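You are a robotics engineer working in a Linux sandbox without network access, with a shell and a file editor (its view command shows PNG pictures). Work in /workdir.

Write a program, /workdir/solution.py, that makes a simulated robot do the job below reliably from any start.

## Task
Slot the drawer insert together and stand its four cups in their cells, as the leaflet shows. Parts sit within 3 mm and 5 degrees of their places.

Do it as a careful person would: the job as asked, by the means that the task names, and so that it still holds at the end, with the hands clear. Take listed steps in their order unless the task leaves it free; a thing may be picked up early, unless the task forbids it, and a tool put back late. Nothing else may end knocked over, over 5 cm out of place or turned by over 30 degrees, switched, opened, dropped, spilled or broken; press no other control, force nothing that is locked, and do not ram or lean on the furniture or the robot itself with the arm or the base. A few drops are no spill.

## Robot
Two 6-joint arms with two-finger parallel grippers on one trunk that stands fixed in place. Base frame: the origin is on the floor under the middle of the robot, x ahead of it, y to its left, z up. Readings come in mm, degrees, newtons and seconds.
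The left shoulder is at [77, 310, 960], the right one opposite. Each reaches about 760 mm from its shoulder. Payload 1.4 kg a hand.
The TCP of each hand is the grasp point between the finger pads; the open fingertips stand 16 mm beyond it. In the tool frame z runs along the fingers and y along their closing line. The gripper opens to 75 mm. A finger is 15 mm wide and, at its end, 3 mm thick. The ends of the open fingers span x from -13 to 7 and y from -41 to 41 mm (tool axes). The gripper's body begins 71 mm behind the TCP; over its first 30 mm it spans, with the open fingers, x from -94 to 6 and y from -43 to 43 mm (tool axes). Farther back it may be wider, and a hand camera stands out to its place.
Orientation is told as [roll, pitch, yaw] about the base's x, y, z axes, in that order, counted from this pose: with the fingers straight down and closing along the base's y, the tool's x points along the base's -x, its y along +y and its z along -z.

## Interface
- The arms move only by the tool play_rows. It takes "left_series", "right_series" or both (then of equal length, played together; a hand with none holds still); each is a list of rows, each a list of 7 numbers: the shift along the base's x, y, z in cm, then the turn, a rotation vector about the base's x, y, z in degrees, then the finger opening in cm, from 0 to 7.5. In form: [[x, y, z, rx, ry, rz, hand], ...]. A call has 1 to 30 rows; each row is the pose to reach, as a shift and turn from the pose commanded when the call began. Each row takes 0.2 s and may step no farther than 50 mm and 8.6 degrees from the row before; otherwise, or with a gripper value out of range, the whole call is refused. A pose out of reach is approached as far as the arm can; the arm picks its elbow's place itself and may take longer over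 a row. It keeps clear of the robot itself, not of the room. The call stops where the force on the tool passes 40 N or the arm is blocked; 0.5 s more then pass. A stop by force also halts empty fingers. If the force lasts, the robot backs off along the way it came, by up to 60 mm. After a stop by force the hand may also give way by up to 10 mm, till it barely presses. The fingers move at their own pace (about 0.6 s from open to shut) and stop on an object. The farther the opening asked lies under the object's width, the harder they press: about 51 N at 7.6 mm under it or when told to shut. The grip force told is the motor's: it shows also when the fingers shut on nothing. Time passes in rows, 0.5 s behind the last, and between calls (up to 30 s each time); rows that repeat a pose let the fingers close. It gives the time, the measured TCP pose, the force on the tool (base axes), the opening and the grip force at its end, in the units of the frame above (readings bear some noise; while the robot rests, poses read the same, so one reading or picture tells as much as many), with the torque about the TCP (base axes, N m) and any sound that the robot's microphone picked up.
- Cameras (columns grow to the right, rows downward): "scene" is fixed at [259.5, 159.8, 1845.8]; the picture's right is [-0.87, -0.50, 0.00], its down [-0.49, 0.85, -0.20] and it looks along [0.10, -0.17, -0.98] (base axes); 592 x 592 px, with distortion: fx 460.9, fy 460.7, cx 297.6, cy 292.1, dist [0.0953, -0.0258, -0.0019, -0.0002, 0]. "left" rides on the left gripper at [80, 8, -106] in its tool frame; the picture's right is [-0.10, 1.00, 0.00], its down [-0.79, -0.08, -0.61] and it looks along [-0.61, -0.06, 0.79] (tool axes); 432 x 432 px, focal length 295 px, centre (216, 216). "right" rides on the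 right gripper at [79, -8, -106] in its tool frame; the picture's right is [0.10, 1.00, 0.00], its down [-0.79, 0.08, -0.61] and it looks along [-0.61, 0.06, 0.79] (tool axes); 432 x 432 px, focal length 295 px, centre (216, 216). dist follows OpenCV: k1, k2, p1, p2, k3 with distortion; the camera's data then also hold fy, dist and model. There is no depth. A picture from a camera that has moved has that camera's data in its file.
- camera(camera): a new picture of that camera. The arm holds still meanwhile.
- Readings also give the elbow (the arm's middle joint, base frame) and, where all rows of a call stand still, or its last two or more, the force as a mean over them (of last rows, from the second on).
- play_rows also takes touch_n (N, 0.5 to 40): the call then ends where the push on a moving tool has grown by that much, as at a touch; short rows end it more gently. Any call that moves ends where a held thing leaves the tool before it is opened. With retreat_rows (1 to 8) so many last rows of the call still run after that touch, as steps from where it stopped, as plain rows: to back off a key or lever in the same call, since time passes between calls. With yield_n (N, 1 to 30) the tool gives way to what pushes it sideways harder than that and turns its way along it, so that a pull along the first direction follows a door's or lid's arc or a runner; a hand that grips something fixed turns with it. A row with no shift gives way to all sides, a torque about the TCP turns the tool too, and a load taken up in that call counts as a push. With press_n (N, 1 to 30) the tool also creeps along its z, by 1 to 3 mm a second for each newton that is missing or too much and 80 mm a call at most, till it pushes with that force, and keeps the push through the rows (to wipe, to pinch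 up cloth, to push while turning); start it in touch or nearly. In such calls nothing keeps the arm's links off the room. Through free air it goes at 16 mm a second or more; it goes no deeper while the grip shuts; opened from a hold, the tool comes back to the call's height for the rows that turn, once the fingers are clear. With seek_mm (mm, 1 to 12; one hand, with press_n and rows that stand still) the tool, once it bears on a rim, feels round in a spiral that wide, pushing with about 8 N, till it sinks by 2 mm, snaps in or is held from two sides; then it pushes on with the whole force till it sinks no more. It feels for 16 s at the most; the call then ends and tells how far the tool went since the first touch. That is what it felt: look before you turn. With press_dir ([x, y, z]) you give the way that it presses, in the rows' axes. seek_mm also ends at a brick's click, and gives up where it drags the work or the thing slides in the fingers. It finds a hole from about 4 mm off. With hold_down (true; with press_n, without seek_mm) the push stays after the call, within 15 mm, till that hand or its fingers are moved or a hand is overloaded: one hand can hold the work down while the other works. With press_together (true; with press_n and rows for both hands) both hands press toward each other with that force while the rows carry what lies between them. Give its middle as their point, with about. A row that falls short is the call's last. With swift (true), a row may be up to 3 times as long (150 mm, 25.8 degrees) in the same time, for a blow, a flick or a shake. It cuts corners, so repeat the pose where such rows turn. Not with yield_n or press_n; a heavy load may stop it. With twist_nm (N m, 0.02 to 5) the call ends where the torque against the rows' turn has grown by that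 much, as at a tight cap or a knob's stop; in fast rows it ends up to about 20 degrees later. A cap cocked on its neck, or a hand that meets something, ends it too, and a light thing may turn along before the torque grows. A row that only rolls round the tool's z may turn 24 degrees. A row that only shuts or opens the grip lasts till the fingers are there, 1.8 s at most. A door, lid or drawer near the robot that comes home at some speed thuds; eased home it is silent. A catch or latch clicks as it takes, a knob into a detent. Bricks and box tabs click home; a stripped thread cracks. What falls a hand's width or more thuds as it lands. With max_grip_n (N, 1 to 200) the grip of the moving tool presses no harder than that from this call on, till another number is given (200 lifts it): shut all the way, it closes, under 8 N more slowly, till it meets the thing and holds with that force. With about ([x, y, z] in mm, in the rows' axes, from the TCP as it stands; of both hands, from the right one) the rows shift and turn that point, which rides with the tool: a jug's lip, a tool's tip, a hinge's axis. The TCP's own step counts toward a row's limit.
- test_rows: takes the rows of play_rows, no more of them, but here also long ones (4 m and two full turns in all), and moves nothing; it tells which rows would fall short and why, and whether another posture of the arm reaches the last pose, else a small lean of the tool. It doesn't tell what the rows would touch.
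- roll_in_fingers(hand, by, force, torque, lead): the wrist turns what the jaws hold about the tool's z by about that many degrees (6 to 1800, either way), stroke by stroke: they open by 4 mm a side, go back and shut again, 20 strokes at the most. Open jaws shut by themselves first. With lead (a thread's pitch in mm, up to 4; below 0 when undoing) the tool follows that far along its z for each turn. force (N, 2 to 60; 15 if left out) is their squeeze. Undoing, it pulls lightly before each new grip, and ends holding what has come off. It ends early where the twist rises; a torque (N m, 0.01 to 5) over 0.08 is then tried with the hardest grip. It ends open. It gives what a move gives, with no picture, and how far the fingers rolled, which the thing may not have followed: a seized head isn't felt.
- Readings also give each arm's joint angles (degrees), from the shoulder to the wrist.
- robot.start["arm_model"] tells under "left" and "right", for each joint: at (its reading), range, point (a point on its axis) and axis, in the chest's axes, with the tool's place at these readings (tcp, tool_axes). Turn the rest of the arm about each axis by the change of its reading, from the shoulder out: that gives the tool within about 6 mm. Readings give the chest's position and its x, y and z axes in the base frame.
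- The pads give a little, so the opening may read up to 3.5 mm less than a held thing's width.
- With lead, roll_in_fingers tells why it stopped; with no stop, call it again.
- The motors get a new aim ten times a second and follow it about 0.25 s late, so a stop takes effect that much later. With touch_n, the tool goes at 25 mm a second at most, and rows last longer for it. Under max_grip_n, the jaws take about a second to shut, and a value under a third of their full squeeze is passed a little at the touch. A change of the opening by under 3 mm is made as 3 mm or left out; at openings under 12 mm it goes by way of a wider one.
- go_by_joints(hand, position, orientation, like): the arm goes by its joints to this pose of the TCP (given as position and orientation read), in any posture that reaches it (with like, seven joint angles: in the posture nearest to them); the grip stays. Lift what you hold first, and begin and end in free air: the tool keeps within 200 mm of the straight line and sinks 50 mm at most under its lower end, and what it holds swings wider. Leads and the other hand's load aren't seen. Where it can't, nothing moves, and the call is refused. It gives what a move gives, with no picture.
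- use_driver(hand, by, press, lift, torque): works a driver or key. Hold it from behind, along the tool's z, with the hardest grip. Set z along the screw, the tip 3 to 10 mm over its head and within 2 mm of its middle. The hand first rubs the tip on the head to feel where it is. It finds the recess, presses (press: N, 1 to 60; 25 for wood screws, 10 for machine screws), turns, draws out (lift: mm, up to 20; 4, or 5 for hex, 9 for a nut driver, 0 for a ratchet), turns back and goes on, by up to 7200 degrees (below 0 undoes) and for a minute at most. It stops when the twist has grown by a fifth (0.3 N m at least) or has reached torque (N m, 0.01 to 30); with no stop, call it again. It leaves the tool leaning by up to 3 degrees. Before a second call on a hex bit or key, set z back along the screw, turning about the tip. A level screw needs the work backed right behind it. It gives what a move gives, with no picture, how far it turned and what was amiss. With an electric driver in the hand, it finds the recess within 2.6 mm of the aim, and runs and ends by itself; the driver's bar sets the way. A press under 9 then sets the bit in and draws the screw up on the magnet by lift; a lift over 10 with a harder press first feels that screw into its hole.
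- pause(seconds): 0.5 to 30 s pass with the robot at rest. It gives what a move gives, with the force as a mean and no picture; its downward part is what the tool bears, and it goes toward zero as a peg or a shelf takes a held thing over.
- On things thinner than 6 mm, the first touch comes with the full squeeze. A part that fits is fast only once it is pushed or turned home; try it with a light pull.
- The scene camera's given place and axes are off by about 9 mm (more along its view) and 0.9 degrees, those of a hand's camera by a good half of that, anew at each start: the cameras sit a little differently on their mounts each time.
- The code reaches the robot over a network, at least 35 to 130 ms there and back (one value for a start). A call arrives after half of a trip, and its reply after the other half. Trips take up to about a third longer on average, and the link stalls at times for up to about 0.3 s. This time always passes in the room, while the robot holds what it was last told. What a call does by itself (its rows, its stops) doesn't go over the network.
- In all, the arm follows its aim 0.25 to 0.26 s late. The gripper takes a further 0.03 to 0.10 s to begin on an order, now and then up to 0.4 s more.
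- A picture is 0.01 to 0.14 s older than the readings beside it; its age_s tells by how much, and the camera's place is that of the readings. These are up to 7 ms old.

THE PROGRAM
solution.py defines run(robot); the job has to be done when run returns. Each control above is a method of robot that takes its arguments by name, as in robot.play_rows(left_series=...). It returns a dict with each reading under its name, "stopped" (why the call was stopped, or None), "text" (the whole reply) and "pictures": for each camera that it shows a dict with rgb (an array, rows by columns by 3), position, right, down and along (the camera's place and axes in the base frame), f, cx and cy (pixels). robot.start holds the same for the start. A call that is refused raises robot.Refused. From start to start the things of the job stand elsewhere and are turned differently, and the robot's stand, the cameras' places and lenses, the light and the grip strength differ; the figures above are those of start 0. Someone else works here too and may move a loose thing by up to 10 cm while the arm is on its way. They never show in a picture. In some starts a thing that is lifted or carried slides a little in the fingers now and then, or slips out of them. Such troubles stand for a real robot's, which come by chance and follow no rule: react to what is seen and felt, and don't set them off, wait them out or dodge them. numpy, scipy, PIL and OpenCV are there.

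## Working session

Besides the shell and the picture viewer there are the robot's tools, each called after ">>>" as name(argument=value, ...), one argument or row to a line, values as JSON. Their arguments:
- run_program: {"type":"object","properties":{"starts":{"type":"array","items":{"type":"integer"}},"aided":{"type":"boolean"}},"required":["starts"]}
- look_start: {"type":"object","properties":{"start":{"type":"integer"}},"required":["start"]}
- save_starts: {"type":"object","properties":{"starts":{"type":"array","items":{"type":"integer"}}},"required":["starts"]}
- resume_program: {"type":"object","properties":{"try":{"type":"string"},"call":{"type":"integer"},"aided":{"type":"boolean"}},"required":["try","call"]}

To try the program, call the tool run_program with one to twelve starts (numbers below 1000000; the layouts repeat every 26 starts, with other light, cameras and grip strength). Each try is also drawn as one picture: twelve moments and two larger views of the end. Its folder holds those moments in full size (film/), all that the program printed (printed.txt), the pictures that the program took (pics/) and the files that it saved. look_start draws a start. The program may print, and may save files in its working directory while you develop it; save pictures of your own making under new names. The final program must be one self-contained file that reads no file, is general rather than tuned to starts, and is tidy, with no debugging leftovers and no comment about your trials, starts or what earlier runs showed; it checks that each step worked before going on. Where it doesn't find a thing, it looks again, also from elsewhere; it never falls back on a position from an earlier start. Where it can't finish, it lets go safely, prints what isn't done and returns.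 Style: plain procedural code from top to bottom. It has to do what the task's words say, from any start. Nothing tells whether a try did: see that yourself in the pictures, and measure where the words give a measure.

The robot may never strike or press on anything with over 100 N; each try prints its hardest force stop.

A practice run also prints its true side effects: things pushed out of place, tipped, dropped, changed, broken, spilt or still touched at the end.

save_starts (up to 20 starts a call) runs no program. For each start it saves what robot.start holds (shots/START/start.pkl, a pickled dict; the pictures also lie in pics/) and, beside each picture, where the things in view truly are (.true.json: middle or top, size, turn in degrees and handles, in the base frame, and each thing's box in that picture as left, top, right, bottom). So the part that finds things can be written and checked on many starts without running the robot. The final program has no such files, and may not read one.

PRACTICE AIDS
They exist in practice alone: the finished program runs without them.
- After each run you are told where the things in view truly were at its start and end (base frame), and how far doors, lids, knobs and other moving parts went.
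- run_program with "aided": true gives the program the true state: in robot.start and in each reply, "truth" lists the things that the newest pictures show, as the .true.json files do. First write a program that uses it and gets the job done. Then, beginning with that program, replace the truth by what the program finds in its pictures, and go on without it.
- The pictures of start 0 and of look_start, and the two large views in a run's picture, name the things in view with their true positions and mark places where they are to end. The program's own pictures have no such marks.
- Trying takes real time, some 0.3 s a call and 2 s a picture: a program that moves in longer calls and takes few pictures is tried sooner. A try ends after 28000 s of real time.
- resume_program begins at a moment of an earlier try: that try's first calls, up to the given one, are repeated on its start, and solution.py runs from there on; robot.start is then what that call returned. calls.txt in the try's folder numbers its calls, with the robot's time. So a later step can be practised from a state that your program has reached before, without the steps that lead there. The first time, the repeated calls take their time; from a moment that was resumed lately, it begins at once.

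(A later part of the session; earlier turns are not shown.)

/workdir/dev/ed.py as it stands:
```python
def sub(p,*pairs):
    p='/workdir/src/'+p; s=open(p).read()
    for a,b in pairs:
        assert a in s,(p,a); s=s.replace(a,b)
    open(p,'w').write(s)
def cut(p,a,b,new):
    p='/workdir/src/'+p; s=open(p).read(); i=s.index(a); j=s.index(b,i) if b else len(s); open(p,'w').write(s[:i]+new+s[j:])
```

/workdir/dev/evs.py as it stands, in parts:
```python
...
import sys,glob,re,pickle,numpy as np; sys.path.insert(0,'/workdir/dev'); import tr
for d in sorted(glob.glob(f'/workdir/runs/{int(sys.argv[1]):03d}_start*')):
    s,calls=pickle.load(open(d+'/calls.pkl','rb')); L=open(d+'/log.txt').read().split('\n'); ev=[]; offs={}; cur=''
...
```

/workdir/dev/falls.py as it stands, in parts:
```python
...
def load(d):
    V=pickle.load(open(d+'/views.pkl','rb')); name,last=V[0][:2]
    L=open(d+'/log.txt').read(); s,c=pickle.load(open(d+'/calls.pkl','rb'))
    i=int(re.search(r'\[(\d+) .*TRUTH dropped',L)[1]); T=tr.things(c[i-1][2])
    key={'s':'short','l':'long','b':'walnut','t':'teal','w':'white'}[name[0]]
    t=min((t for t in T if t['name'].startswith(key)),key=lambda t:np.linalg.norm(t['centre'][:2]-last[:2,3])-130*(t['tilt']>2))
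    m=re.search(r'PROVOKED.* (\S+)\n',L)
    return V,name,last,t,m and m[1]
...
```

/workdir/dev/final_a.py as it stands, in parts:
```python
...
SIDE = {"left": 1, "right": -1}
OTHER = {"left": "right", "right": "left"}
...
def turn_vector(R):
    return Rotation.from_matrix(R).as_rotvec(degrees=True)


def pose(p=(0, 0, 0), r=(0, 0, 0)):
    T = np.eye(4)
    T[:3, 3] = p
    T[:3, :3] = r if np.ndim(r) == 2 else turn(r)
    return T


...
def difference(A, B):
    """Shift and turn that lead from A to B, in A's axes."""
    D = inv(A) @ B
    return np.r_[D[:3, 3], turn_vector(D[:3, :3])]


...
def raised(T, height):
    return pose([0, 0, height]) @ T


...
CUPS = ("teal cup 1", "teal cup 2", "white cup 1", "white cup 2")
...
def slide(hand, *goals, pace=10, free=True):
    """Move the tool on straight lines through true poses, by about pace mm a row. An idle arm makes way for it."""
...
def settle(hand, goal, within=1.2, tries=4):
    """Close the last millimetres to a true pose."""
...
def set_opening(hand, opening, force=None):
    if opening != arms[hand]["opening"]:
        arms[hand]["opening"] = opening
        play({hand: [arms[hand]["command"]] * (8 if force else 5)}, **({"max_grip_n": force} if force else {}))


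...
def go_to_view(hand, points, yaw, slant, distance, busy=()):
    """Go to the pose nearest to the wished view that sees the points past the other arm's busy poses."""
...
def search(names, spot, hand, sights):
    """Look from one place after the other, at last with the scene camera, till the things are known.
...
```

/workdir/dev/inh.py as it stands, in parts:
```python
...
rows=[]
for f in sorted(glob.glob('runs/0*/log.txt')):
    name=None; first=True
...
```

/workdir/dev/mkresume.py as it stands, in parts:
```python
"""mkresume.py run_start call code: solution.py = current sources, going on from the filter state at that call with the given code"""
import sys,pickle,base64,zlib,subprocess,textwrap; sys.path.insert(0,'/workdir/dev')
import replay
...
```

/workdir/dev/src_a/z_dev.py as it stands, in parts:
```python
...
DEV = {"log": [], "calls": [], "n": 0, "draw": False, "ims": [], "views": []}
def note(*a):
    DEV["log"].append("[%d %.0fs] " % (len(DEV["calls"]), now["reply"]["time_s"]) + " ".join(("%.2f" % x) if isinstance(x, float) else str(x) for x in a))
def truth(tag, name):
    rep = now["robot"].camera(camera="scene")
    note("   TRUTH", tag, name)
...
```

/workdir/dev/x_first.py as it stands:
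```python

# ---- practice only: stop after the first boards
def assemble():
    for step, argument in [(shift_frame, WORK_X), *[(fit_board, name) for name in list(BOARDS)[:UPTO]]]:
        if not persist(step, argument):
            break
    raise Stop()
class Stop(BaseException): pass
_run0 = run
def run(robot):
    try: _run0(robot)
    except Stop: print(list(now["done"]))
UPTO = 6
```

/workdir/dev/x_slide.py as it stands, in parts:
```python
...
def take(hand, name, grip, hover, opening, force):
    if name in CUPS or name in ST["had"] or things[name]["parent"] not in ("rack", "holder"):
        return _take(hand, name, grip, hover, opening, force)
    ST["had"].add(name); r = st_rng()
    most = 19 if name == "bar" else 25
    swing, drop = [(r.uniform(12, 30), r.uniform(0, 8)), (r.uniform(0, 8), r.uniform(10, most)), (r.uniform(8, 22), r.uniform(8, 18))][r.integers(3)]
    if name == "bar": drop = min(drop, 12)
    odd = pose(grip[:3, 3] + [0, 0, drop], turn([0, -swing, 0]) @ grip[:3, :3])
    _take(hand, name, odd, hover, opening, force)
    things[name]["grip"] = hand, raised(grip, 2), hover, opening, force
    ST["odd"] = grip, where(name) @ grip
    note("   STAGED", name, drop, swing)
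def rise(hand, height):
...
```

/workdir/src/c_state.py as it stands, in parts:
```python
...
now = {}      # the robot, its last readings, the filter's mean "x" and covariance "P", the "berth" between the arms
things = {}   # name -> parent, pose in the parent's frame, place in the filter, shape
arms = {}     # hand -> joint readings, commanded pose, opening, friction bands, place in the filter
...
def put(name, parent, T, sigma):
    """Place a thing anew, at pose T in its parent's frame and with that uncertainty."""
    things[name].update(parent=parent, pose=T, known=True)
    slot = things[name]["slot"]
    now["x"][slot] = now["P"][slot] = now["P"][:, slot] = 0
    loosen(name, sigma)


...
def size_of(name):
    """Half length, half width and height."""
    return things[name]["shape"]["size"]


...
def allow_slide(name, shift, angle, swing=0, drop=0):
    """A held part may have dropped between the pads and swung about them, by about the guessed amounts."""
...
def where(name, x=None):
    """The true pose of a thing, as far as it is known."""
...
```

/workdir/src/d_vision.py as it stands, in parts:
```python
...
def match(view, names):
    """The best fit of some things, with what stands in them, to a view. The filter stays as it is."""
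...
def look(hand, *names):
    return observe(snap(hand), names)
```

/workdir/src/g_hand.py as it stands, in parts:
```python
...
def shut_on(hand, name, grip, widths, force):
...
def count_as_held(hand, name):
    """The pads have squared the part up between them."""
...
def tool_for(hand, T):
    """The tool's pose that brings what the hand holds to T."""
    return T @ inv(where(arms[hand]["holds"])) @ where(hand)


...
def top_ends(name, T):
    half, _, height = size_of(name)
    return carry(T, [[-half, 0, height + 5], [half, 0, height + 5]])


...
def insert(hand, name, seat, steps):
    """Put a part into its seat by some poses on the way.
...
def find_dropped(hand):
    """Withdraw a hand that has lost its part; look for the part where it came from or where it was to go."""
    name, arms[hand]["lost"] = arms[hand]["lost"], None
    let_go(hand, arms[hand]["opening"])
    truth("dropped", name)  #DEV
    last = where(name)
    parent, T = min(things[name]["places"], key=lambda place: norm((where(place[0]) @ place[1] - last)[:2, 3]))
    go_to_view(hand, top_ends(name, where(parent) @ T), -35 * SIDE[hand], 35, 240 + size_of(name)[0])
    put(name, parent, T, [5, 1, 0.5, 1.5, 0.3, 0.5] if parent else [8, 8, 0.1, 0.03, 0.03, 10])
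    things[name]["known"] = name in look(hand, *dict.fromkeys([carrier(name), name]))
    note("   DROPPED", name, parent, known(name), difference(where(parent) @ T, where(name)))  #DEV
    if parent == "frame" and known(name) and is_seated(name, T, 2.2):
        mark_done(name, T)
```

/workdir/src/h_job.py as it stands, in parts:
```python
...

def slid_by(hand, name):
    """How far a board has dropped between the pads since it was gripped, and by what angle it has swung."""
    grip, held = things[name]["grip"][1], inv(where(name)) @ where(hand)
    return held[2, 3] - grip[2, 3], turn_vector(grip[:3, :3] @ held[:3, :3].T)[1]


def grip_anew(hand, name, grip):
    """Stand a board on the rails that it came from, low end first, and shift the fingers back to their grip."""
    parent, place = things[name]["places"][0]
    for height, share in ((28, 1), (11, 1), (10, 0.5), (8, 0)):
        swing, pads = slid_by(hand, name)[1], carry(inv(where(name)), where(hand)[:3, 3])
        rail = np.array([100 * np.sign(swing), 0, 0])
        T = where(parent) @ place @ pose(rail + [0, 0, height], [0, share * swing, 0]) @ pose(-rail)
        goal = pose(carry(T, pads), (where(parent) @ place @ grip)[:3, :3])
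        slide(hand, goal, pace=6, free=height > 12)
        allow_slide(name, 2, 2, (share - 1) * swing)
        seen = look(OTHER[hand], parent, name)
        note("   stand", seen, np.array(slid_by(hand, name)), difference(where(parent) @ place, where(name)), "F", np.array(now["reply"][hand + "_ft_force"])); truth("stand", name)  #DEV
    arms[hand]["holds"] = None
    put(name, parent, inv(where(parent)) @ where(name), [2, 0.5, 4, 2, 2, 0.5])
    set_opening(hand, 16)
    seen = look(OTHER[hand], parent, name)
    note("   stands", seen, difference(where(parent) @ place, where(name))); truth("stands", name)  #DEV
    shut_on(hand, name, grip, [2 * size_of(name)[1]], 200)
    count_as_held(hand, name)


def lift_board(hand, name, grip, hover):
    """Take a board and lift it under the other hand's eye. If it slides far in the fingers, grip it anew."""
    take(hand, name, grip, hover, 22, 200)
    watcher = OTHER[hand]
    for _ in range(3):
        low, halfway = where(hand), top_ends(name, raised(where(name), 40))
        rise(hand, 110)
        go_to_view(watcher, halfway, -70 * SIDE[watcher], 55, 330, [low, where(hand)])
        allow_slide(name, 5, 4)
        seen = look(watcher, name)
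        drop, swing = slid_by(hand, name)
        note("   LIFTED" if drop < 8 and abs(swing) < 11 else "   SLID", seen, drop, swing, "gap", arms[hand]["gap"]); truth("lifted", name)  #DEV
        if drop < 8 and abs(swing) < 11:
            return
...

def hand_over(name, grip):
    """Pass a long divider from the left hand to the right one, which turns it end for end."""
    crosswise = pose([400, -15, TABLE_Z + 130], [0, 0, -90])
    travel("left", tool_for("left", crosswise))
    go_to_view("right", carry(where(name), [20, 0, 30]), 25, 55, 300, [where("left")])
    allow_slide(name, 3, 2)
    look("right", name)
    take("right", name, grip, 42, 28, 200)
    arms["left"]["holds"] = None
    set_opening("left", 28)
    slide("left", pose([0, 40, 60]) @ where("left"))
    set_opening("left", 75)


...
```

```bash
cd /workdir; cat > /tmp/p2.py <<'E'
import sys; sys.path.insert(0,'/workdir/dev')
from ed import sub, cut
cut('h_job.py','def slid_by','def hand_over','''def slid_by(hand, name):
    """How far a board has dropped between the pads since it was gripped, and by what angle it has swung."""
    grip, held = things[name]["grip"][1], inv(where(name)) @ where(hand)
    return held[2, 3] - grip[2, 3], turn_vector(grip[:3, :3] @ held[:3, :3].T)[1]


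def grip_anew(hand, name, grip):
    """Stand a board back where it came from, and shift the opened fingers along it to their grip."""
    parent, place = things[name]["places"][0]
    for height in (34, 16, 4):
        beyond_wrist = max(0, slid_by(hand, name)[1] - 30)
        goal = tool_for(hand, where(parent) @ place @ pose([0, 0, height + beyond_wrist], [0, beyond_wrist, 0]))
        slide(hand, goal, pace=6, free=height > 12)
        if height > 12:
            settle(hand, goal, tries=2)
            allow_slide(name, 2, 1)
            seen = look(OTHER[hand], parent, name)
            note("   stand", seen, np.array(slid_by(hand, name)), difference(where(parent) @ place, where(name)))  #DEV
    arms[hand]["holds"] = None
    set_opening(hand, 20)
    put(name, parent, place, [4, 0.5, 0, 0, 0, 0])
    truth("stands", name)  #DEV
    shut_on(hand, name, grip, [2 * size_of(name)[1]], 200)
    count_as_held(hand, name)


def lift_board(hand, name, grip, hover):
    """Take a board and lift it under the other hand's eye. If it slides far in the fingers, grip it anew."""
    take(hand, name, grip, hover, 22, 200)
    watcher = OTHER[hand]
    for _ in range(3):
        low, halfway = where(hand), top_ends(name, raised(where(name), 40))
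        rise(hand, 110)
        go_to_view(watcher, halfway, -70 * SIDE[watcher], 55, 330, [low, where(hand)])
        allow_slide(name, 7, 4)
        seen = look(watcher, things[name]["places"][0][0], name)
        drop, swing = slid_by(hand, name)
        note("   LIFTED" if drop < 9 and abs(swing) < 11 else "   SLID", seen, drop, swing, "gap", arms[hand]["gap"]); truth("lifted", name)  #DEV
        if drop < 9 and abs(swing) < 11:
            return
        grip_anew(hand, name, grip)


''')
sub('g_hand.py',('[5, 1, 0.5, 1.5, 0.3, 0.5] if parent','[10, 1, 0.5, 1.5, 0.3, 0.5] if parent'))
E
python3 /tmp/p2.py; sed -i 's/most = 19 if name == "bar" else 25/most = 20/' dev/x_slide.py; python3 dev/build.py dev/x_first.py dev/x_slide.py
cat > dev/sl.py <<'E'
"""sl.py run: staged slides and what became of them"""
import sys,glob,re,pickle,numpy as np; sys.path.insert(0,'/workdir/dev'); import tr
for d in sorted(glob.glob(f'/workdir/runs/{int(sys.argv[1]):03d}_start*')):
    s,calls=pickle.load(open(d+'/calls.pkl','rb')); out=d.split('_')[-1]
    for l in open(d+'/log.txt'):
        n=int(l[1:].split(' ')[0]) if l[0]=='[' else 0; t=re.sub(r'\s+',' ',l.split('] ',1)[-1]).strip()
        if 'STAGED' in t: out+='\n  %d %s |'%(n,t[7:])
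        elif t.startswith('===== fit_board') and len(sys.argv)>2: out+='\n  %d %s |'%(n,t[16:])
        elif t.startswith(('SLID','LIFTED')): m=re.match(r'(\w+) \[(.*)\] (\S+) (\S+)',t); out+=' %s%s %.0f %.0f°'%(m[1],'' if re.search('short|long|bar',m[2]) else ' UNSEEN',float(m[3]),float(m[4]))
        elif 'TRUTH stands' in t and calls[n-1][2].get('truth'):
            T=[k for k in tr.things(calls[n-1][2]) if re.search('divider|bar',k['name']) and (k['centre'][1]>150 or k['centre'][1]<-140) and (abs(k['centre'][0]-525)>1 or k['centre'][2] not in(765,757) or k['tilt']>0)]
            out+=' stands'+str([(k['centre'],k['tilt']) for k in T])
        elif re.search('MISHAP|DROPPED|NOT IN|Traceback|AGAIN',t): out+=' <%d %s>'%(n,t[:60])
    print(out)
E
```

```text
1929 lines
```

>>> run_program(
  starts=[1001,1002,188,63],
  aided=true,
)

```text
start 1001: the program ran to its end; ended at 754 s after 476 calls; force stops 0; side effects: none; picture: runs/033_start1001/film.png
truly, at the start (base frame, mm): insert frame middle [564.0, 3.0, 768.0], turned -89.0 degrees; short divider middle [525.0, 279.0, 765.0], turned 0.0 degrees; short divider middle [525.0, 211.0, 765.0], turned 0.0 degrees; long divider middle [525.0, 313.0, 765.0], turned 0.0 degrees; long divider middle [525.0, 245.0, 765.0], turned 0.0 degrees; long divider middle [525.0, 177.0, 765.0], turned 0.0 degrees; walnut rest bar middle [525.0, -160.0, 757.0], turned 0.0 degrees; teal insert cup middle [625.0, -246.0, 773.0], turned 96.0 degrees; white insert cup middle [505.0, -262.0, 773.0], turned 91.0 degrees; white insert cup middle [722.0, -318.0, 773.0], turned 51.0 degrees; teal insert cup middle [358.0, -278.0, 773.0], turned -93.0 degrees; brown mailer left inner wall middle [490.0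, -398.0, 741.0], turned to 0.0 degrees (shut 90.0, open 0.0); brown mailer left wall top middle [490.0, -433.0, 741.0], turned to 0.0 degrees (shut 90.0, open 0.0); brown mailer left front ear middle [397.0, -478.0, 741.0], turned to -0.0 degrees (shut 90.0, open 0.0); brown mailer left outer wall middle [490.0, -469.0, 741.0], turned to 0.0 degrees (shut 90.0, open 0.0); brown mailer left back ear middle [583.0, -478.0, 741.0], turned to 0.0 degrees (shut 90.0, open 0.0)
truly, at the end (base frame, mm): insert frame middle [444.0, 12.0, 768.0], turned -90.0 degrees; short divider middle [458.0, 12.0, 771.0], turned -90.0 degrees; short divider middle [521.0, 12.0, 771.0], turned -90.0 degrees; long divider middle [444.0, 72.0, 771.0], turned 0.0 degrees; long divider middle [443.0, 12.0, 771.0], turned 0.0 degrees; long divider middle [443.0, -49.0, 771.0], turned 0.0 degrees; walnut rest bar middle [373.0, 12.0, 789.0], turned 89.0 degrees; teal insert cup middle [625.0, -246.0, 773.0], turned 96.0 degrees; white insert cup middle [505.0, -262.0, 773.0], turned 91.0 degrees; white insert cup middle [722.0, -318.0, 773.0], turned 51.0 degrees; teal insert cup middle [358.0, -278.0, 773.0], turned -93.0 degrees; brown mailer left inner wall middle [490.0, -398.0, 741.0], turned to 0.0 degrees (shut 90.0, open 0.0)
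truly, parts that move: brown mailer left inner wall turns from 90 (shut) to 0 (open) degrees: 0 at the start, 0 to 0 on the way, 0 at the end; brown mailer left wall top turns from 90 (shut) to 0 (open) degrees: 0 at the start, 0 to 0 on the way, 0 at the end; brown mailer left front ear turns from 90 (shut) to 0 (open) degrees: -0 at the start, -0 to -0 on the way, -0 at the end; brown mailer left outer wall turns from 90 (shut) to 0 (open) degrees: 0 at the start, 0 to 0 on the way, 0 at the end; brown mailer left back ear turns from 90 (shut) to 0 (open) degrees: 0 at the start, 0 to 0 on the way, 0 at the end; brown mailer front wall turns from 90 (shut) to 0 (open) degrees: 0 at the start, 0 to 0 on the way, 0 at the end
['short 1', 'short 2', 'long 1', 'long 2', 'long 3', 'bar']

start 1002: the program ran to its end; ended at 682 s after 445 calls; force stops 0; side effects: none; picture: runs/033_start1002/film.png
truly, at the start (base frame, mm): insert frame middle [542.0, 14.0, 768.0], turned -88.0 degrees; short divider middle [525.0, 279.0, 765.0], turned 0.0 degrees; short divider middle [525.0, 211.0, 765.0], turned 0.0 degrees; long divider middle [525.0, 313.0, 765.0], turned 0.0 degrees; long divider middle [525.0, 245.0, 765.0], turned 0.0 degrees; long divider middle [525.0, 177.0, 765.0], turned 0.0 degrees; walnut rest bar middle [525.0, -160.0, 757.0], turned 0.0 degrees; teal insert cup middle [622.0, -235.0, 773.0], turned 170.0 degrees; white insert cup middle [367.0, -270.0, 773.0], turned 43.0 degrees; white insert cup middle [766.0, -219.0, 773.0], turned 159.0 degrees; teal insert cup middle [532.0, -265.0, 773.0], turned -32.0 degrees; brown mailer left front ear middle [397.0, -478.0, 741.0], turned to -0.0 degrees (shut 90.0, open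 0.0); brown mailer front wall middle [396.0, -600.0, 741.0], turned to 0.0 degrees (shut 90.0, open 0.0); brown mailer left outer wall middle [490.0, -469.0, 741.0], turned to 0.0 degrees (shut 90.0, open 0.0); brown mailer left wall top middle [490.0, -433.0, 741.0], turned to 0.0 degrees (shut 90.0, open 0.0); brown mailer left inner wall middle [490.0, -398.0, 741.0], turned to 0.0 degrees (shut 90.0, open 0.0)
truly, at the end (base frame, mm): insert frame middle [445.0, 10.0, 768.0], turned -89.0 degrees; short divider middle [460.0, 10.0, 771.0], turned -90.0 degrees; short divider middle [523.0, 10.0, 771.0], turned -90.0 degrees; long divider middle [444.0, 70.0, 771.0], turned 0.0 degrees; long divider middle [444.0, 9.0, 771.0], turned 1.0 degrees; long divider middle [445.0, -51.0, 771.0], turned 1.0 degrees; walnut rest bar middle [374.0, 9.0, 789.0], turned 90.0 degrees; teal insert cup middle [622.0, -235.0, 773.0], turned 170.0 degrees; white insert cup middle [367.0, -270.0, 773.0], turned 43.0 degrees; white insert cup middle [766.0, -219.0, 773.0], turned 159.0 degrees; teal insert cup middle [532.0, -265.0, 773.0], turned -32.0 degrees; brown mailer left inner wall middle [490.0, -398.0, 741.0], turned to 0.0 degrees (shut 90.0, open 0.0)
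truly, parts that move: brown mailer left front ear turns from 90 (shut) to 0 (open) degrees: -0 at the start, -0 to -0 on the way, -0 at the end; brown mailer front wall turns from 90 (shut) to 0 (open) degrees: 0 at the start, 0 to 0 on the way, 0 at the end; brown mailer left outer wall turns from 90 (shut) to 0 (open) degrees: 0 at the start, 0 to 0 on the way, 0 at the end; brown mailer left wall top turns from 90 (shut) to 0 (open) degrees: 0 at the start, 0 to 0 on the way, 0 at the end; brown mailer left inner wall turns from 90 (shut) to 0 (open) degrees: 0 at the start, 0 to 0 on the way, 0 at the end; brown mailer left back ear turns from 90 (shut) to 0 (open) degrees: 0 at the start, 0 to 0 on the way, 0 at the end; brown mailer left lid wing turns from 90 (shut) to 0 (open) degrees: 0 at the start, 0 to 0 on the way, 0 at the end
['short 1', 'short 2', 'long 1', 'long 2', 'long 3', 'bar']

start 188: the program ran to its end; ended at 668 s after 423 calls; force stops 0; side effects: none; picture: runs/033_start188/film.png
truly, at the start (base frame, mm): insert frame middle [487.0, 22.0, 768.0], turned -91.0 degrees; short divider middle [525.0, 279.0, 765.0], turned 0.0 degrees; short divider middle [525.0, 211.0, 765.0], turned 0.0 degrees; long divider middle [525.0, 313.0, 765.0], turned 0.0 degrees; long divider middle [525.0, 245.0, 765.0], turned 0.0 degrees; long divider middle [525.0, 177.0, 765.0], turned 0.0 degrees; walnut rest bar middle [525.0, -160.0, 757.0], turned 0.0 degrees; teal insert cup middle [618.0, -288.0, 773.0], turned -14.0 degrees; white insert cup middle [385.0, -282.0, 773.0], turned 46.0 degrees; white insert cup middle [725.0, -274.0, 773.0], turned 121.0 degrees; teal insert cup middle [491.0, -262.0, 773.0], turned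 -96.0 degrees; brown mailer left front ear middle [397.0, -478.0, 741.0], turned to -0.0 degrees (shut 90.0, open 0.0); brown mailer front wall middle [396.0, -600.0, 741.0], turned to 0.0 degrees (shut 90.0, open 0.0); brown mailer left outer wall middle [490.0, -469.0, 741.0], turned to 0.0 degrees (shut 90.0, open 0.0); brown mailer left wall top middle [490.0, -433.0, 741.0], turned to 0.0 degrees (shut 90.0, open 0.0); brown mailer left inner wall middle [490.0, -398.0, 741.0], turned to 0.0 degrees (shut 90.0, open 0.0)
truly, at the end (base frame, mm): insert frame middle [436.0, 9.0, 768.0], turned -90.0 degrees; short divider middle [450.0, 9.0, 771.0], turned -90.0 degrees; short divider middle [513.0, 10.0, 771.0], turned -90.0 degrees; long divider middle [435.0, 70.0, 771.0], turned 0.0 degrees; long divider middle [435.0, 9.0, 771.0], turned 0.0 degrees; long divider middle [435.0, -51.0, 771.0], turned 0.0 degrees; walnut rest bar middle [365.0, 9.0, 789.0], turned 90.0 degrees; teal insert cup middle [618.0, -288.0, 773.0], turned -14.0 degrees; white insert cup middle [385.0, -282.0, 773.0], turned 46.0 degrees; white insert cup middle [725.0, -274.0, 773.0], turned 121.0 degrees; teal insert cup middle [491.0, -262.0, 773.0], turned -96.0 degrees; brown mailer left inner wall middle [490.0, -398.0, 741.0], turned to 0.0 degrees (shut 90.0, open 0.0)
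truly, parts that move: brown mailer left front ear turns from 90 (shut) to 0 (open) degrees: -0 at the start, -0 to -0 on the way, -0 at the end; brown mailer front wall turns from 90 (shut) to 0 (open) degrees: 0 at the start, 0 to 0 on the way, 0 at the end; brown mailer left outer wall turns from 90 (shut) to 0 (open) degrees: 0 at the start, 0 to 0 on the way, 0 at the end; brown mailer left wall top turns from 90 (shut) to 0 (open) degrees: 0 at the start, 0 to 0 on the way, 0 at the end; brown mailer left inner wall turns from 90 (shut) to 0 (open) degrees: 0 at the start, 0 to 0 on the way, 0 at the end; brown mailer left back ear turns from 90 (shut) to 0 (open) degrees: 0 at the start, 0 to 0 on the way, 0 at the end
['short 1', 'short 2', 'long 1', 'long 2', 'long 3', 'bar']

start 63: the program ran to its end; ended at 766 s after 466 calls; force stops 0; side effects: none; picture: runs/033_start63/film.png
truly, at the start (base frame, mm): insert frame middle [539.0, -50.0, 768.0], turned 87.0 degrees; short divider middle [525.0, 229.0, 765.0], turned 0.0 degrees; short divider middle [525.0, 161.0, 765.0], turned 0.0 degrees; long divider middle [525.0, 263.0, 765.0], turned 0.0 degrees; long divider middle [525.0, 195.0, 765.0], turned 0.0 degrees; long divider middle [525.0, 127.0, 765.0], turned 0.0 degrees; walnut rest bar middle [525.0, -210.0, 757.0], turned 0.0 degrees; teal insert cup middle [385.0, -343.0, 773.0], turned -105.0 degrees; white insert cup middle [362.0, -242.0, 773.0], turned -4.0 degrees; white insert cup middle [766.0, -288.0, 773.0], turned 163.0 degrees; teal insert cup middle [582.0, -298.0, 773.0], turned -94.0 degrees; brown mailer left inner wall middle [490.0, -448.0, 741.0], turned to 0.0 degrees (shut 90.0, open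 0.0); brown mailer left wall top middle [490.0, -483.0, 741.0], turned to 0.0 degrees (shut 90.0, open 0.0); brown mailer left outer wall middle [490.0, -519.0, 741.0], turned to 0.0 degrees (shut 90.0, open 0.0)
truly, at the end (base frame, mm): insert frame middle [439.0, -45.0, 768.0], turned 89.0 degrees; short divider middle [424.0, -45.0, 771.0], turned -91.0 degrees; short divider middle [361.0, -44.0, 771.0], turned -91.0 degrees; long divider middle [438.0, -106.0, 771.0], turned 179.0 degrees; long divider middle [439.0, -45.0, 771.0], turned 179.0 degrees; long divider middle [440.0, 15.0, 771.0], turned 179.0 degrees; walnut rest bar middle [509.0, -46.0, 789.0], turned 89.0 degrees; teal insert cup middle [385.0, -343.0, 773.0], turned -105.0 degrees; white insert cup middle [362.0, -242.0, 773.0], turned -4.0 degrees; white insert cup middle [766.0, -288.0, 773.0], turned 163.0 degrees; teal insert cup middle [582.0, -298.0, 773.0], turned -94.0 degrees; leaflet middle [861.0, 22.0, 873.0], turned -102.0 degrees; brown mailer left inner wall middle [490.0, -448.0, 741.0], turned to 0.0 degrees (shut 90.0, open 0.0); brown mailer left wall top middle [490.0, -483.0, 741.0], turned to 0.0 degrees (shut 90.0, open 0.0)
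truly, parts that move: brown mailer left inner wall turns from 90 (shut) to 0 (open) degrees: 0 at the start, 0 to 0 on the way, 0 at the end; brown mailer left wall top turns from 90 (shut) to 0 (open) degrees: 0 at the start, 0 to 0 on the way, 0 at the end; brown mailer left outer wall turns from 90 (shut) to 0 (open) degrees: 0 at the start, 0 to 0 on the way, 0 at the end; brown mailer left front ear turns from 90 (shut) to 0 (open) degrees: -0 at the start, -0 to -0 on the way, -0 at the end; brown mailer left back ear turns from 90 (shut) to 0 (open) degrees: 0 at the start, 0 to 0 on the way, 0 at the end; brown mailer front wall turns from 90 (shut) to 0 (open) degrees: 0 at the start, 0 to 0 on the way, 0 at the end; brown mailer right front ear turns from 90 (shut) to 0 (open) degrees: -0 at the start, -0 to -0 on the way, -0 at the end; brown mailer back wall turns from 90 (shut) to 0 (open) degrees: -0 at the start, -0 to -0 on the way, -0 at the end
['short 1', 'short 2', 'long 1', 'long 2', 'long 3', 'bar']
```

```bash
cd /workdir; python3 dev/sl.py 33
```

```text
start1001
  36 short 1 7.60 15.25 | SLID 5 15° stands[] LIFTED 1 0°
  117 short 2 7.58 27.12 | SLID 6 27° stands[([523.0, 278.0, 765.0], 0)] LIFTED 0 1°
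  184 long 1 17.60 6.78 | SLID 15 7° stands[] LIFTED 1 0°
  253 long 2 10.13 11.51 | SLID 8 11° stands[] SLID 20 3° stands[([523.0, 244.0, 765.0], 0)] LIFTED 0 0°
  341 long 3 10.86 20.12 | SLID 8 20° stands[] LIFTED -0 0°
  418 bar 2.09 26.39 | SLID 0 27° stands[] LIFTED -4 0°
start1002 <16 MISHAP the frame has moved>
  43 short 1 5.39 18.97 | SLID 3 19° stands[] LIFTED -2 0°
  118 short 2 8.90 8.77 | LIFTED 7 11° <150 NOT IN>
  196 long 1 17.33 2.78 | SLID 15 3° stands[] LIFTED -0 -0°
  267 long 2 17.04 8.00 | SLID 13 8° stands[] LIFTED -2 0°
  335 long 3 2.80 14.59 | SLID 1 18° stands[([522.0, 312.0, 765.0], 0)] LIFTED -2 0°
  401 bar 12 11.01 | LIFTED 7 11°
start188 <18 MISHAP the frame is not where it was>
  51 short 1 14.44 2.51 | SLID 10 3° stands[([523.0, 211.0, 765.0], 0)] LIFTED 2 3°
  119 short 2 3.23 17.61 | SLID 1 18° stands[([523.0, 279.0, 765.0], 0)] LIFTED -1 0°
  184 long 1 15.95 20.69 | SLID 14 21° stands[] LIFTED -1 -0°
  249 long 2 16.14 1.32 | SLID 12 1° stands[] LIFTED -1 -0°
  317 long 3 10.99 5.54 | LIFTED 7 6°
  367 bar 12 14.04 | SLID 13 14° stands[] LIFTED -0 -0°
start63
  34 short 1 14.62 7.26 | SLID 11 7° stands[] LIFTED 1 -1°
  101 short 2 8.42 19.78 | SLID 5 20° stands[] LIFTED -1 1°
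  178 long 1 7.54 18.63 | SLID 5 19° stands[] LIFTED -1 0°
  262 long 2 13.19 3.04 | SLID 10 3° stands[([523.0, 195.0, 765.0], 0)] LIFTED 0 0°
  346 long 3 13.35 6.89 | SLID 10 7° stands[([523.0, 262.0, 765.0], 0)] LIFTED -1 0°
  429 bar 12 7.89 | LIFTED 6 8°
```

```bash
cd /workdir; sed -i 's/drop < 9 and abs(swing) < 11/drop < 8 and abs(swing) < 9/g' src/h_job.py; cat > dev/x_fall.py <<'E'

# ---- practice only: stage falls in the lift
ST = {"fall": False, "had": set()}
_take, _rise = take, rise
def st_rng():
    if "rng" not in ST:
        ST["rng"] = np.random.default_rng(int(now["robot"].start["pictures"]["scene"]["rgb"].astype(np.int64).sum()) % 1000003)
    return ST["rng"]
def take(hand, name, grip, hover, opening, force):
    if name in ST["had"] or things[name]["parent"] not in ("rack", "holder", None):
        return _take(hand, name, grip, hover, opening, force)
    ST["had"].add(name); r = st_rng()
    if name not in CUPS and r.random() < 0.5:
        drop = r.uniform(21, 23.5) - 9 * (name == "bar")
        _take(hand, name, raised(grip, drop), hover, opening, force)
        things[name]["grip"] = hand, raised(grip, 2), hover, opening, force
        note("   STAGED", name, "shallow", drop)
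    else:
        _take(hand, name, grip, hover, opening, force)
        ST["fall"] = r.uniform(30, 70)
        note("   STAGED", name, "open", ST["fall"])
def rise(hand, height):
    if ST["fall"]:
        robot, h, name = now["robot"], ST["fall"], arms[hand]["holds"]; ST["fall"] = False
        def play_rows(**kw):
            del robot.play_rows
            rows = kw[hand + "_series"]; k = int(np.argmax([10 * r[2] >= h for r in rows]))
            wide = (2 * size_of(name)[1] + 6) / 10
            robot.play_rows(**{hand + "_series": [r[:6] + [wide if i >= k else r[6]] for i, r in enumerate(rows[:k + 3])]})
            rep = robot.play_rows(**{hand + "_series": [[0, 0, 2, 0, 0, 0, 0]] * 8}, max_grip_n=200)
            return {**rep, "stopped": "the held thing left the tool"}
        robot.play_rows = play_rows
    _rise(hand, height)
E
python3 dev/build.py dev/x_fall.py
python3 - <<'E'
s=open('/workdir/dev/sl.py').read()
s=s.replace("""        elif re.search('MISHAP""","""        elif 'TRUTH dropped' in t and calls[n-1][2].get('truth'):
            T=[k for k in tr.things(calls[n-1][2]) if re.search('divider|bar|cup',k['name']) and (k['tilt']>1 or k['centre'][2] not in(765,757,771,773,779,789))]
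            out+=' lies'+str([(k['name'][:6],k['centre'],k['tilt']) for k in T])
        elif 'slipped' in t: out+=' slipped'
        elif re.search('MISHAP""")
open('/workdir/dev/sl.py','w').write(s)
E
```

```text
1921 lines
```

>>> run_program(
  starts=[1003,1004,1005,1006,1007],
  aided=true,
)

```text
start 1003: the program ran to its end; ended at 1345 s after 886 calls; force stops 0; side effects: none; picture: runs/034_start1003/film.png
truly, at the start (base frame, mm): insert frame middle [490.0, 2.0, 768.0], turned -89.0 degrees; short divider middle [525.0, 279.0, 765.0], turned 0.0 degrees; short divider middle [525.0, 211.0, 765.0], turned 0.0 degrees; long divider middle [525.0, 313.0, 765.0], turned 0.0 degrees; long divider middle [525.0, 245.0, 765.0], turned 0.0 degrees; long divider middle [525.0, 177.0, 765.0], turned 0.0 degrees; walnut rest bar middle [525.0, -160.0, 757.0], turned 0.0 degrees; teal insert cup middle [699.0, -321.0, 773.0], turned 91.0 degrees; white insert cup middle [709.0, -219.0, 773.0], turned -13.0 degrees; white insert cup middle [524.0, -225.0, 773.0], turned 97.0 degrees; teal insert cup middle [599.0, -319.0, 773.0], turned 172.0 degrees; brown mailer left front ear middle [397.0, -478.0, 741.0], turned to -0.0 degrees (shut 90.0, open 0.0); brown mailer front wall middle [396.0, -600.0, 741.0], turned to 0.0 degrees (shut 90.0, open 0.0); brown mailer left outer wall middle [490.0, -469.0, 741.0], turned to 0.0 degrees (shut 90.0, open 0.0); brown mailer left wall top middle [490.0, -433.0, 741.0], turned to 0.0 degrees (shut 90.0, open 0.0); brown mailer left inner wall middle [490.0, -398.0, 741.0], turned to 0.0 degrees (shut 90.0, open 0.0)
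truly, at the end (base frame, mm): insert frame middle [469.0, 8.0, 768.0], turned -90.0 degrees; short divider middle [484.0, 8.0, 771.0], turned -90.0 degrees; short divider middle [547.0, 8.0, 771.0], turned -90.0 degrees; long divider middle [469.0, 69.0, 771.0], turned 0.0 degrees; long divider middle [469.0, 8.0, 771.0], turned 0.0 degrees; long divider middle [469.0, -52.0, 771.0], turned 0.0 degrees; walnut rest bar middle [399.0, 8.0, 789.0], turned 90.0 degrees; teal insert cup middle [514.0, -84.0, 779.0], turned 90.0 degrees; white insert cup middle [514.0, 39.0, 779.0], turned 0.0 degrees; white insert cup middle [578.0, -21.0, 779.0], turned 91.0 degrees; teal insert cup middle [579.0, 100.0, 779.0], turned -180.0 degrees; brown mailer left front ear middle [397.0, -478.0, 741.0], turned to -0.0 degrees (shut 90.0, open 0.0); brown mailer front wall middle [396.0, -600.0, 741.0], turned to 0.0 degrees (shut 90.0, open 0.0); brown mailer left outer wall middle [490.0, -469.0, 741.0], turned to 0.0 degrees (shut 90.0, open 0.0); brown mailer left wall top middle [490.0, -433.0, 741.0], turned to 0.0 degrees (shut 90.0, open 0.0); brown mailer left inner wall middle [490.0, -398.0, 741.0], turned to 0.0 degrees (shut 90.0, open 0.0)
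truly, parts that move: brown mailer left front ear turns from 90 (shut) to 0 (open) degrees: -0 at the start, -0 to -0 on the way, -0 at the end; brown mailer front wall turns from 90 (shut) to 0 (open) degrees: 0 at the start, 0 to 0 on the way, 0 at the end; brown mailer left outer wall turns from 90 (shut) to 0 (open) degrees: 0 at the start, 0 to 0 on the way, 0 at the end; brown mailer left wall top turns from 90 (shut) to 0 (open) degrees: 0 at the start, 0 to 0 on the way, 0 at the end; brown mailer left inner wall turns from 90 (shut) to 0 (open) degrees: 0 at the start, 0 to 0 on the way, 0 at the end; brown mailer left back ear turns from 90 (shut) to 0 (open) degrees: 0 at the start, 0 to 0 on the way, 0 at the end; brown mailer left lid wing turns from 90 (shut) to 0 (open) degrees: 0 at the start, 0 to 0 on the way, 0 at the end
All dividers, the bar and the cups are in their places.

start 1004: the program ran to its end; ended at 1263 s after 841 calls; force stops 0; side effects: none; picture: runs/034_start1004/film.png
truly, at the start (base frame, mm): insert frame middle [509.0, -4.0, 768.0], turned -90.0 degrees; short divider middle [525.0, 279.0, 765.0], turned 0.0 degrees; short divider middle [525.0, 211.0, 765.0], turned 0.0 degrees; long divider middle [525.0, 313.0, 765.0], turned 0.0 degrees; long divider middle [525.0, 245.0, 765.0], turned 0.0 degrees; long divider middle [525.0, 177.0, 765.0], turned 0.0 degrees; walnut rest bar middle [525.0, -160.0, 757.0], turned 0.0 degrees; teal insert cup middle [556.0, -244.0, 773.0], turned -170.0 degrees; white insert cup middle [401.0, -217.0, 773.0], turned -109.0 degrees; white insert cup middle [473.0, -299.0, 773.0], turned -80.0 degrees; teal insert cup middle [384.0, -320.0, 773.0],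 turned -159.0 degrees; brown mailer left inner wall middle [490.0, -398.0, 741.0], turned to 0.0 degrees (shut 90.0, open 0.0); brown mailer left wall top middle [490.0, -433.0, 741.0], turned to 0.0 degrees (shut 90.0, open 0.0); brown mailer left front ear middle [397.0, -478.0, 741.0], turned to -0.0 degrees (shut 90.0, open 0.0); brown mailer left outer wall middle [490.0, -469.0, 741.0], turned to 0.0 degrees (shut 90.0, open 0.0); brown mailer left back ear middle [583.0, -478.0, 741.0], turned to 0.0 degrees (shut 90.0, open 0.0)
truly, at the end (base frame, mm): insert frame middle [488.0, 10.0, 768.0], turned -91.0 degrees; short divider middle [503.0, 9.0, 771.0], turned -91.0 degrees; short divider middle [566.0, 9.0, 771.0], turned -91.0 degrees; long divider middle [488.0, 70.0, 771.0], turned -1.0 degrees; long divider middle [488.0, 9.0, 771.0], turned -1.0 degrees; long divider middle [487.0, -51.0, 771.0], turned -1.0 degrees; walnut rest bar middle [417.0, 10.0, 789.0], turned 89.0 degrees; teal insert cup middle [556.0, -244.0, 773.0], turned -170.0 degrees; white insert cup middle [599.0, -21.0, 779.0], turned 179.0 degrees; white insert cup middle [473.0, -299.0, 773.0], turned -80.0 degrees; teal insert cup middle [599.0, 101.0, 779.0], turned 180.0 degrees; brown mailer left front ear middle [397.0, -478.0, 741.0], turned to -0.0 degrees (shut 90.0, open 0.0); brown mailer front wall middle [396.0, -600.0, 741.0], turned to 0.0 degrees (shut 90.0, open 0.0); brown mailer left wall top middle [490.0, -433.0, 741.0], turned to 0.0 degrees (shut 90.0, open 0.0); brown mailer left outer wall middle [490.0, -469.0, 741.0], turned to 0.0 degrees (shut 90.0, open 0.0); brown mailer left inner wall middle [490.0, -398.0, 741.0], turned to 0.0 degrees (shut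 90.0, open 0.0)
truly, parts that move: brown mailer left inner wall turns from 90 (shut) to 0 (open) degrees: 0 at the start, 0 to 0 on the way, 0 at the end; brown mailer left wall top turns from 90 (shut) to 0 (open) degrees: 0 at the start, 0 to 0 on the way, 0 at the end; brown mailer left front ear turns from 90 (shut) to 0 (open) degrees: -0 at the start, -0 to -0 on the way, -0 at the end; brown mailer left outer wall turns from 90 (shut) to 0 (open) degrees: 0 at the start, 0 to 0 on the way, 0 at the end; brown mailer left back ear turns from 90 (shut) to 0 (open) degrees: 0 at the start, 0 to 0 on the way, 0 at the end; brown mailer front wall turns from 90 (shut) to 0 (open) degrees: 0 at the start, 0 to 0 on the way, 0 at the end; brown mailer right front ear turns from 90 (shut) to 0 (open) degrees: -0 at the start, -0 to -0 on the way, -0 at the end; brown mailer left lid wing turns from 90 (shut) to 0 (open) degrees: 0 at the start, 0 to 0 on the way, 0 at the end
Gave up: the right hand missed the white cup 2.
Not in place: teal cup 2, white cup 1, white cup 2.

start 1005: the program ran to its end; ended at 1406 s after 933 calls; force stops 0; side effects: none; picture: runs/034_start1005/film.png
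truly, at the start (base frame, mm): insert frame middle [530.0, -74.0, 768.0], turned -91.0 degrees; short divider middle [525.0, 179.0, 765.0], turned 0.0 degrees; short divider middle [525.0, 111.0, 765.0], turned 0.0 degrees; long divider middle [525.0, 213.0, 765.0], turned 0.0 degrees; long divider middle [525.0, 145.0, 765.0], turned 0.0 degrees; long divider middle [525.0, 77.0, 765.0], turned 0.0 degrees; walnut rest bar middle [525.0, -260.0, 757.0], turned 0.0 degrees; teal insert cup middle [691.0, -402.0, 773.0], turned 120.0 degrees; white insert cup middle [407.0, -323.0, 773.0], turned -90.0 degrees; white insert cup middle [660.0, -315.0, 773.0], turned -114.0 degrees; teal insert cup middle [550.0, -339.0, 773.0], turned -91.0 degrees; brown mailer left front ear middle [397.0, -578.0, 741.0], turned to -0.0 degrees (shut 90.0, open 0.0); brown mailer front wall middle [396.0, -700.0, 741.0], turned to 0.0 degrees (shut 90.0, open 0.0); brown mailer left inner wall middle [490.0, -498.0, 741.0], turned to 0.0 degrees (shut 90.0, open 0.0); brown mailer left wall top middle [490.0, -533.0, 741.0], turned to 0.0 degrees (shut 90.0, open 0.0); brown mailer left outer wall middle [490.0, -569.0, 741.0], turned to 0.0 degrees (shut 90.0, open 0.0)
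truly, at the end (base frame, mm): insert frame middle [511.0, -91.0, 768.0], turned -90.0 degrees; short divider middle [526.0, -91.0, 771.0], turned -90.0 degrees; short divider middle [589.0, -92.0, 771.0], turned -90.0 degrees; long divider middle [511.0, -31.0, 771.0], turned 0.0 degrees; long divider middle [511.0, -91.0, 771.0], turned 0.0 degrees; long divider middle [511.0, -152.0, 771.0], turned 0.0 degrees; walnut rest bar middle [441.0, -91.0, 789.0], turned 90.0 degrees; teal insert cup middle [557.0, -182.0, 779.0], turned 90.0 degrees; white insert cup middle [621.0, -122.0, 779.0], turned -90.0 degrees; white insert cup middle [556.0, -61.0, 779.0], turned -90.0 degrees; teal insert cup middle [622.0, -1.0, 779.0], turned -90.0 degrees; brown mailer left front ear middle [397.0, -578.0, 741.0], turned to -0.0 degrees (shut 90.0, open 0.0); brown mailer left inner wall middle [490.0, -498.0, 741.0], turned to 0.0 degrees (shut 90.0, open 0.0); brown mailer left wall top middle [490.0, -533.0, 741.0], turned to 0.0 degrees (shut 90.0, open 0.0); brown mailer left outer wall middle [490.0, -569.0, 741.0], turned to 0.0 degrees (shut 90.0, open 0.0); brown mailer front wall middle [396.0, -700.0, 741.0], turned to 0.0 degrees (shut 90.0, open 0.0)
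truly, parts that move: brown mailer left front ear turns from 90 (shut) to 0 (open) degrees: -0 at the start, -0 to -0 on the way, -0 at the end; brown mailer front wall turns from 90 (shut) to 0 (open) degrees: 0 at the start, 0 to 0 on the way, 0 at the end; brown mailer left inner wall turns from 90 (shut) to 0 (open) degrees: 0 at the start, 0 to 0 on the way, 0 at the end; brown mailer left wall top turns from 90 (shut) to 0 (open) degrees: 0 at the start, 0 to 0 on the way, 0 at the end; brown mailer left outer wall turns from 90 (shut) to 0 (open) degrees: 0 at the start, 0 to 0 on the way, 0 at the end; brown mailer left back ear turns from 90 (shut) to 0 (open) degrees: 0 at the start, 0 to 0 on the way, 0 at the end; brown mailer left lid wing turns from 90 (shut) to 0 (open) degrees: 0 at the start, 0 to 0 on the way, 0 at the end
All dividers, the bar and the cups are in their places.

start 1006: the program ran to its end; ended at 1529 s after 1045 calls; force stops 0; side effects: none; picture: runs/034_start1006/film.png
truly, at the start (base frame, mm): insert frame middle [532.0, -44.0, 768.0], turned -96.0 degrees; short divider middle [525.0, 229.0, 765.0], turned 0.0 degrees; short divider middle [525.0, 161.0, 765.0], turned 0.0 degrees; long divider middle [525.0, 263.0, 765.0], turned 0.0 degrees; long divider middle [525.0, 195.0, 765.0], turned 0.0 degrees; long divider middle [525.0, 127.0, 765.0], turned 0.0 degrees; walnut rest bar middle [525.0, -210.0, 757.0], turned 0.0 degrees; teal insert cup middle [612.0, -389.0, 773.0], turned -93.0 degrees; white insert cup middle [399.0, -266.0, 773.0], turned 133.0 degrees; white insert cup middle [542.0, -284.0, 773.0], turned -88.0 degrees; teal insert cup middle [711.0, -236.0, 773.0],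 turned 171.0 degrees; brown mailer left front ear middle [397.0, -528.0, 741.0], turned to -0.0 degrees (shut 90.0, open 0.0); brown mailer front wall middle [396.0, -650.0, 741.0], turned to 0.0 degrees (shut 90.0, open 0.0); brown mailer left wall top middle [490.0, -483.0, 741.0], turned to 0.0 degrees (shut 90.0, open 0.0); brown mailer left outer wall middle [490.0, -519.0, 741.0], turned to 0.0 degrees (shut 90.0, open 0.0); brown mailer left inner wall middle [490.0, -448.0, 741.0], turned to 0.0 degrees (shut 90.0, open 0.0)
truly, at the end (base frame, mm): insert frame middle [509.0, -42.0, 768.0], turned -91.0 degrees; short divider middle [525.0, -42.0, 771.0], turned -91.0 degrees; short divider middle [588.0, -43.0, 771.0], turned -91.0 degrees; long divider middle [511.0, 19.0, 771.0], turned -1.0 degrees; long divider middle [510.0, -42.0, 771.0], turned -1.0 degrees; long divider middle [509.0, -102.0, 771.0], turned -1.0 degrees; walnut rest bar middle [440.0, -40.0, 789.0], turned 89.0 degrees; teal insert cup middle [621.0, 48.0, 779.0], turned -91.0 degrees; white insert cup middle [617.0, -74.0, 779.0], turned 89.0 degrees; white insert cup middle [556.0, -13.0, 779.0], turned -91.0 degrees; teal insert cup middle [555.0, -133.0, 779.0], turned 178.0 degrees; brown mailer left front ear middle [397.0, -528.0, 741.0], turned to -0.0 degrees (shut 90.0, open 0.0); brown mailer left inner wall middle [490.0, -448.0, 741.0], turned to 0.0 degrees (shut 90.0, open 0.0); brown mailer left wall top middle [490.0, -483.0, 741.0], turned to 0.0 degrees (shut 90.0, open 0.0); brown mailer left outer wall middle [490.0, -519.0, 741.0], turned to 0.0 degrees (shut 90.0, open 0.0); brown mailer front wall middle [396.0, -650.0, 741.0], turned to 0.0 degrees (shut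 90.0, open 0.0)
truly, parts that move: brown mailer left front ear turns from 90 (shut) to 0 (open) degrees: -0 at the start, -0 to -0 on the way, -0 at the end; brown mailer front wall turns from 90 (shut) to 0 (open) degrees: 0 at the start, 0 to 0 on the way, 0 at the end; brown mailer left wall top turns from 90 (shut) to 0 (open) degrees: 0 at the start, 0 to 0 on the way, 0 at the end; brown mailer left outer wall turns from 90 (shut) to 0 (open) degrees: 0 at the start, 0 to 0 on the way, 0 at the end; brown mailer left inner wall turns from 90 (shut) to 0 (open) degrees: 0 at the start, 0 to 0 on the way, 0 at the end; brown mailer left back ear turns from 90 (shut) to 0 (open) degrees: 0 at the start, 0 to 0 on the way, 0 at the end; brown mailer left lid wing turns from 90 (shut) to 0 (open) degrees: 0 at the start, 0 to 0 on the way, 0 at the end
All dividers, the bar and the cups are in their places.

start 1007: the program ran to its end; ended at 1354 s after 895 calls; force stops 0; side effects: none; picture: runs/034_start1007/film.png
truly, at the start (base frame, mm): insert frame middle [554.0, 60.0, 768.0], turned -90.0 degrees; short divider middle [525.0, 329.0, 765.0], turned 0.0 degrees; short divider middle [525.0, 261.0, 765.0], turned 0.0 degrees; long divider middle [525.0, 363.0, 765.0], turned 0.0 degrees; long divider middle [525.0, 295.0, 765.0], turned 0.0 degrees; long divider middle [525.0, 227.0, 765.0], turned 0.0 degrees; walnut rest bar middle [525.0, -110.0, 757.0], turned 0.0 degrees; teal insert cup middle [608.0, -193.0, 773.0], turned -122.0 degrees; white insert cup middle [428.0, -237.0, 773.0], turned 33.0 degrees; white insert cup middle [595.0, -279.0, 773.0], turned -5.0 degrees; teal insert cup middle [727.0, -153.0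, 773.0], turned -39.0 degrees; brown mailer left inner wall middle [490.0, -348.0, 741.0], turned to 0.0 degrees (shut 90.0, open 0.0); brown mailer left front ear middle [397.0, -428.0, 741.0], turned to -0.0 degrees (shut 90.0, open 0.0); brown mailer left wall top middle [490.0, -383.0, 741.0], turned to 0.0 degrees (shut 90.0, open 0.0); brown mailer left outer wall middle [490.0, -419.0, 741.0], turned to 0.0 degrees (shut 90.0, open 0.0)
truly, at the end (base frame, mm): insert frame middle [533.0, 58.0, 768.0], turned -90.0 degrees; short divider middle [548.0, 58.0, 771.0], turned -90.0 degrees; short divider middle [611.0, 58.0, 771.0], turned -90.0 degrees; long divider middle [533.0, 119.0, 771.0], turned 0.0 degrees; long divider middle [533.0, 58.0, 771.0], turned 0.0 degrees; long divider middle [533.0, -2.0, 771.0], turned 0.0 degrees; walnut rest bar middle [463.0, 58.0, 789.0], turned 90.0 degrees; teal insert cup middle [643.0, 151.0, 779.0], turned 0.0 degrees; white insert cup middle [643.0, 28.0, 779.0], turned 0.0 degrees; white insert cup middle [578.0, 88.0, 779.0], turned 1.0 degrees; teal insert cup middle [581.0, -32.0, 779.0], turned -90.0 degrees; brown mailer left front ear middle [397.0, -428.0, 741.0], turned to -0.0 degrees (shut 90.0, open 0.0); brown mailer front wall middle [396.0, -550.0, 741.0], turned to 0.0 degrees (shut 90.0, open 0.0); brown mailer left outer wall middle [490.0, -419.0, 741.0], turned to 0.0 degrees (shut 90.0, open 0.0); brown mailer left wall top middle [490.0, -383.0, 741.0], turned to 0.0 degrees (shut 90.0, open 0.0); brown mailer left inner wall middle [490.0, -348.0, 741.0], turned to 0.0 degrees (shut 90.0, open 0.0)
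truly, parts that move: brown mailer left inner wall turns from 90 (shut) to 0 (open) degrees: 0 at the start, 0 to 0 on the way, 0 at the end; brown mailer left front ear turns from 90 (shut) to 0 (open) degrees: -0 at the start, -0 to -0 on the way, -0 at the end; brown mailer left wall top turns from 90 (shut) to 0 (open) degrees: 0 at the start, 0 to 0 on the way, 0 at the end; brown mailer left outer wall turns from 90 (shut) to 0 (open) degrees: 0 at the start, 0 to 0 on the way, 0 at the end; brown mailer left back ear turns from 90 (shut) to 0 (open) degrees: 0 at the start, 0 to 0 on the way, 0 at the end; brown mailer front wall turns from 90 (shut) to 0 (open) degrees: 0 at the start, 0 to 0 on the way, 0 at the end; brown mailer right front ear turns from 90 (shut) to 0 (open) degrees: -0 at the start, -0 to -0 on the way, -0 at the end; brown mailer right outer wall turns from 90 (shut) to 0 (open) degrees: 0 at the start, 0 to 0 on the way, 0 at the end
All dividers, the bar and the cups are in their places.
```

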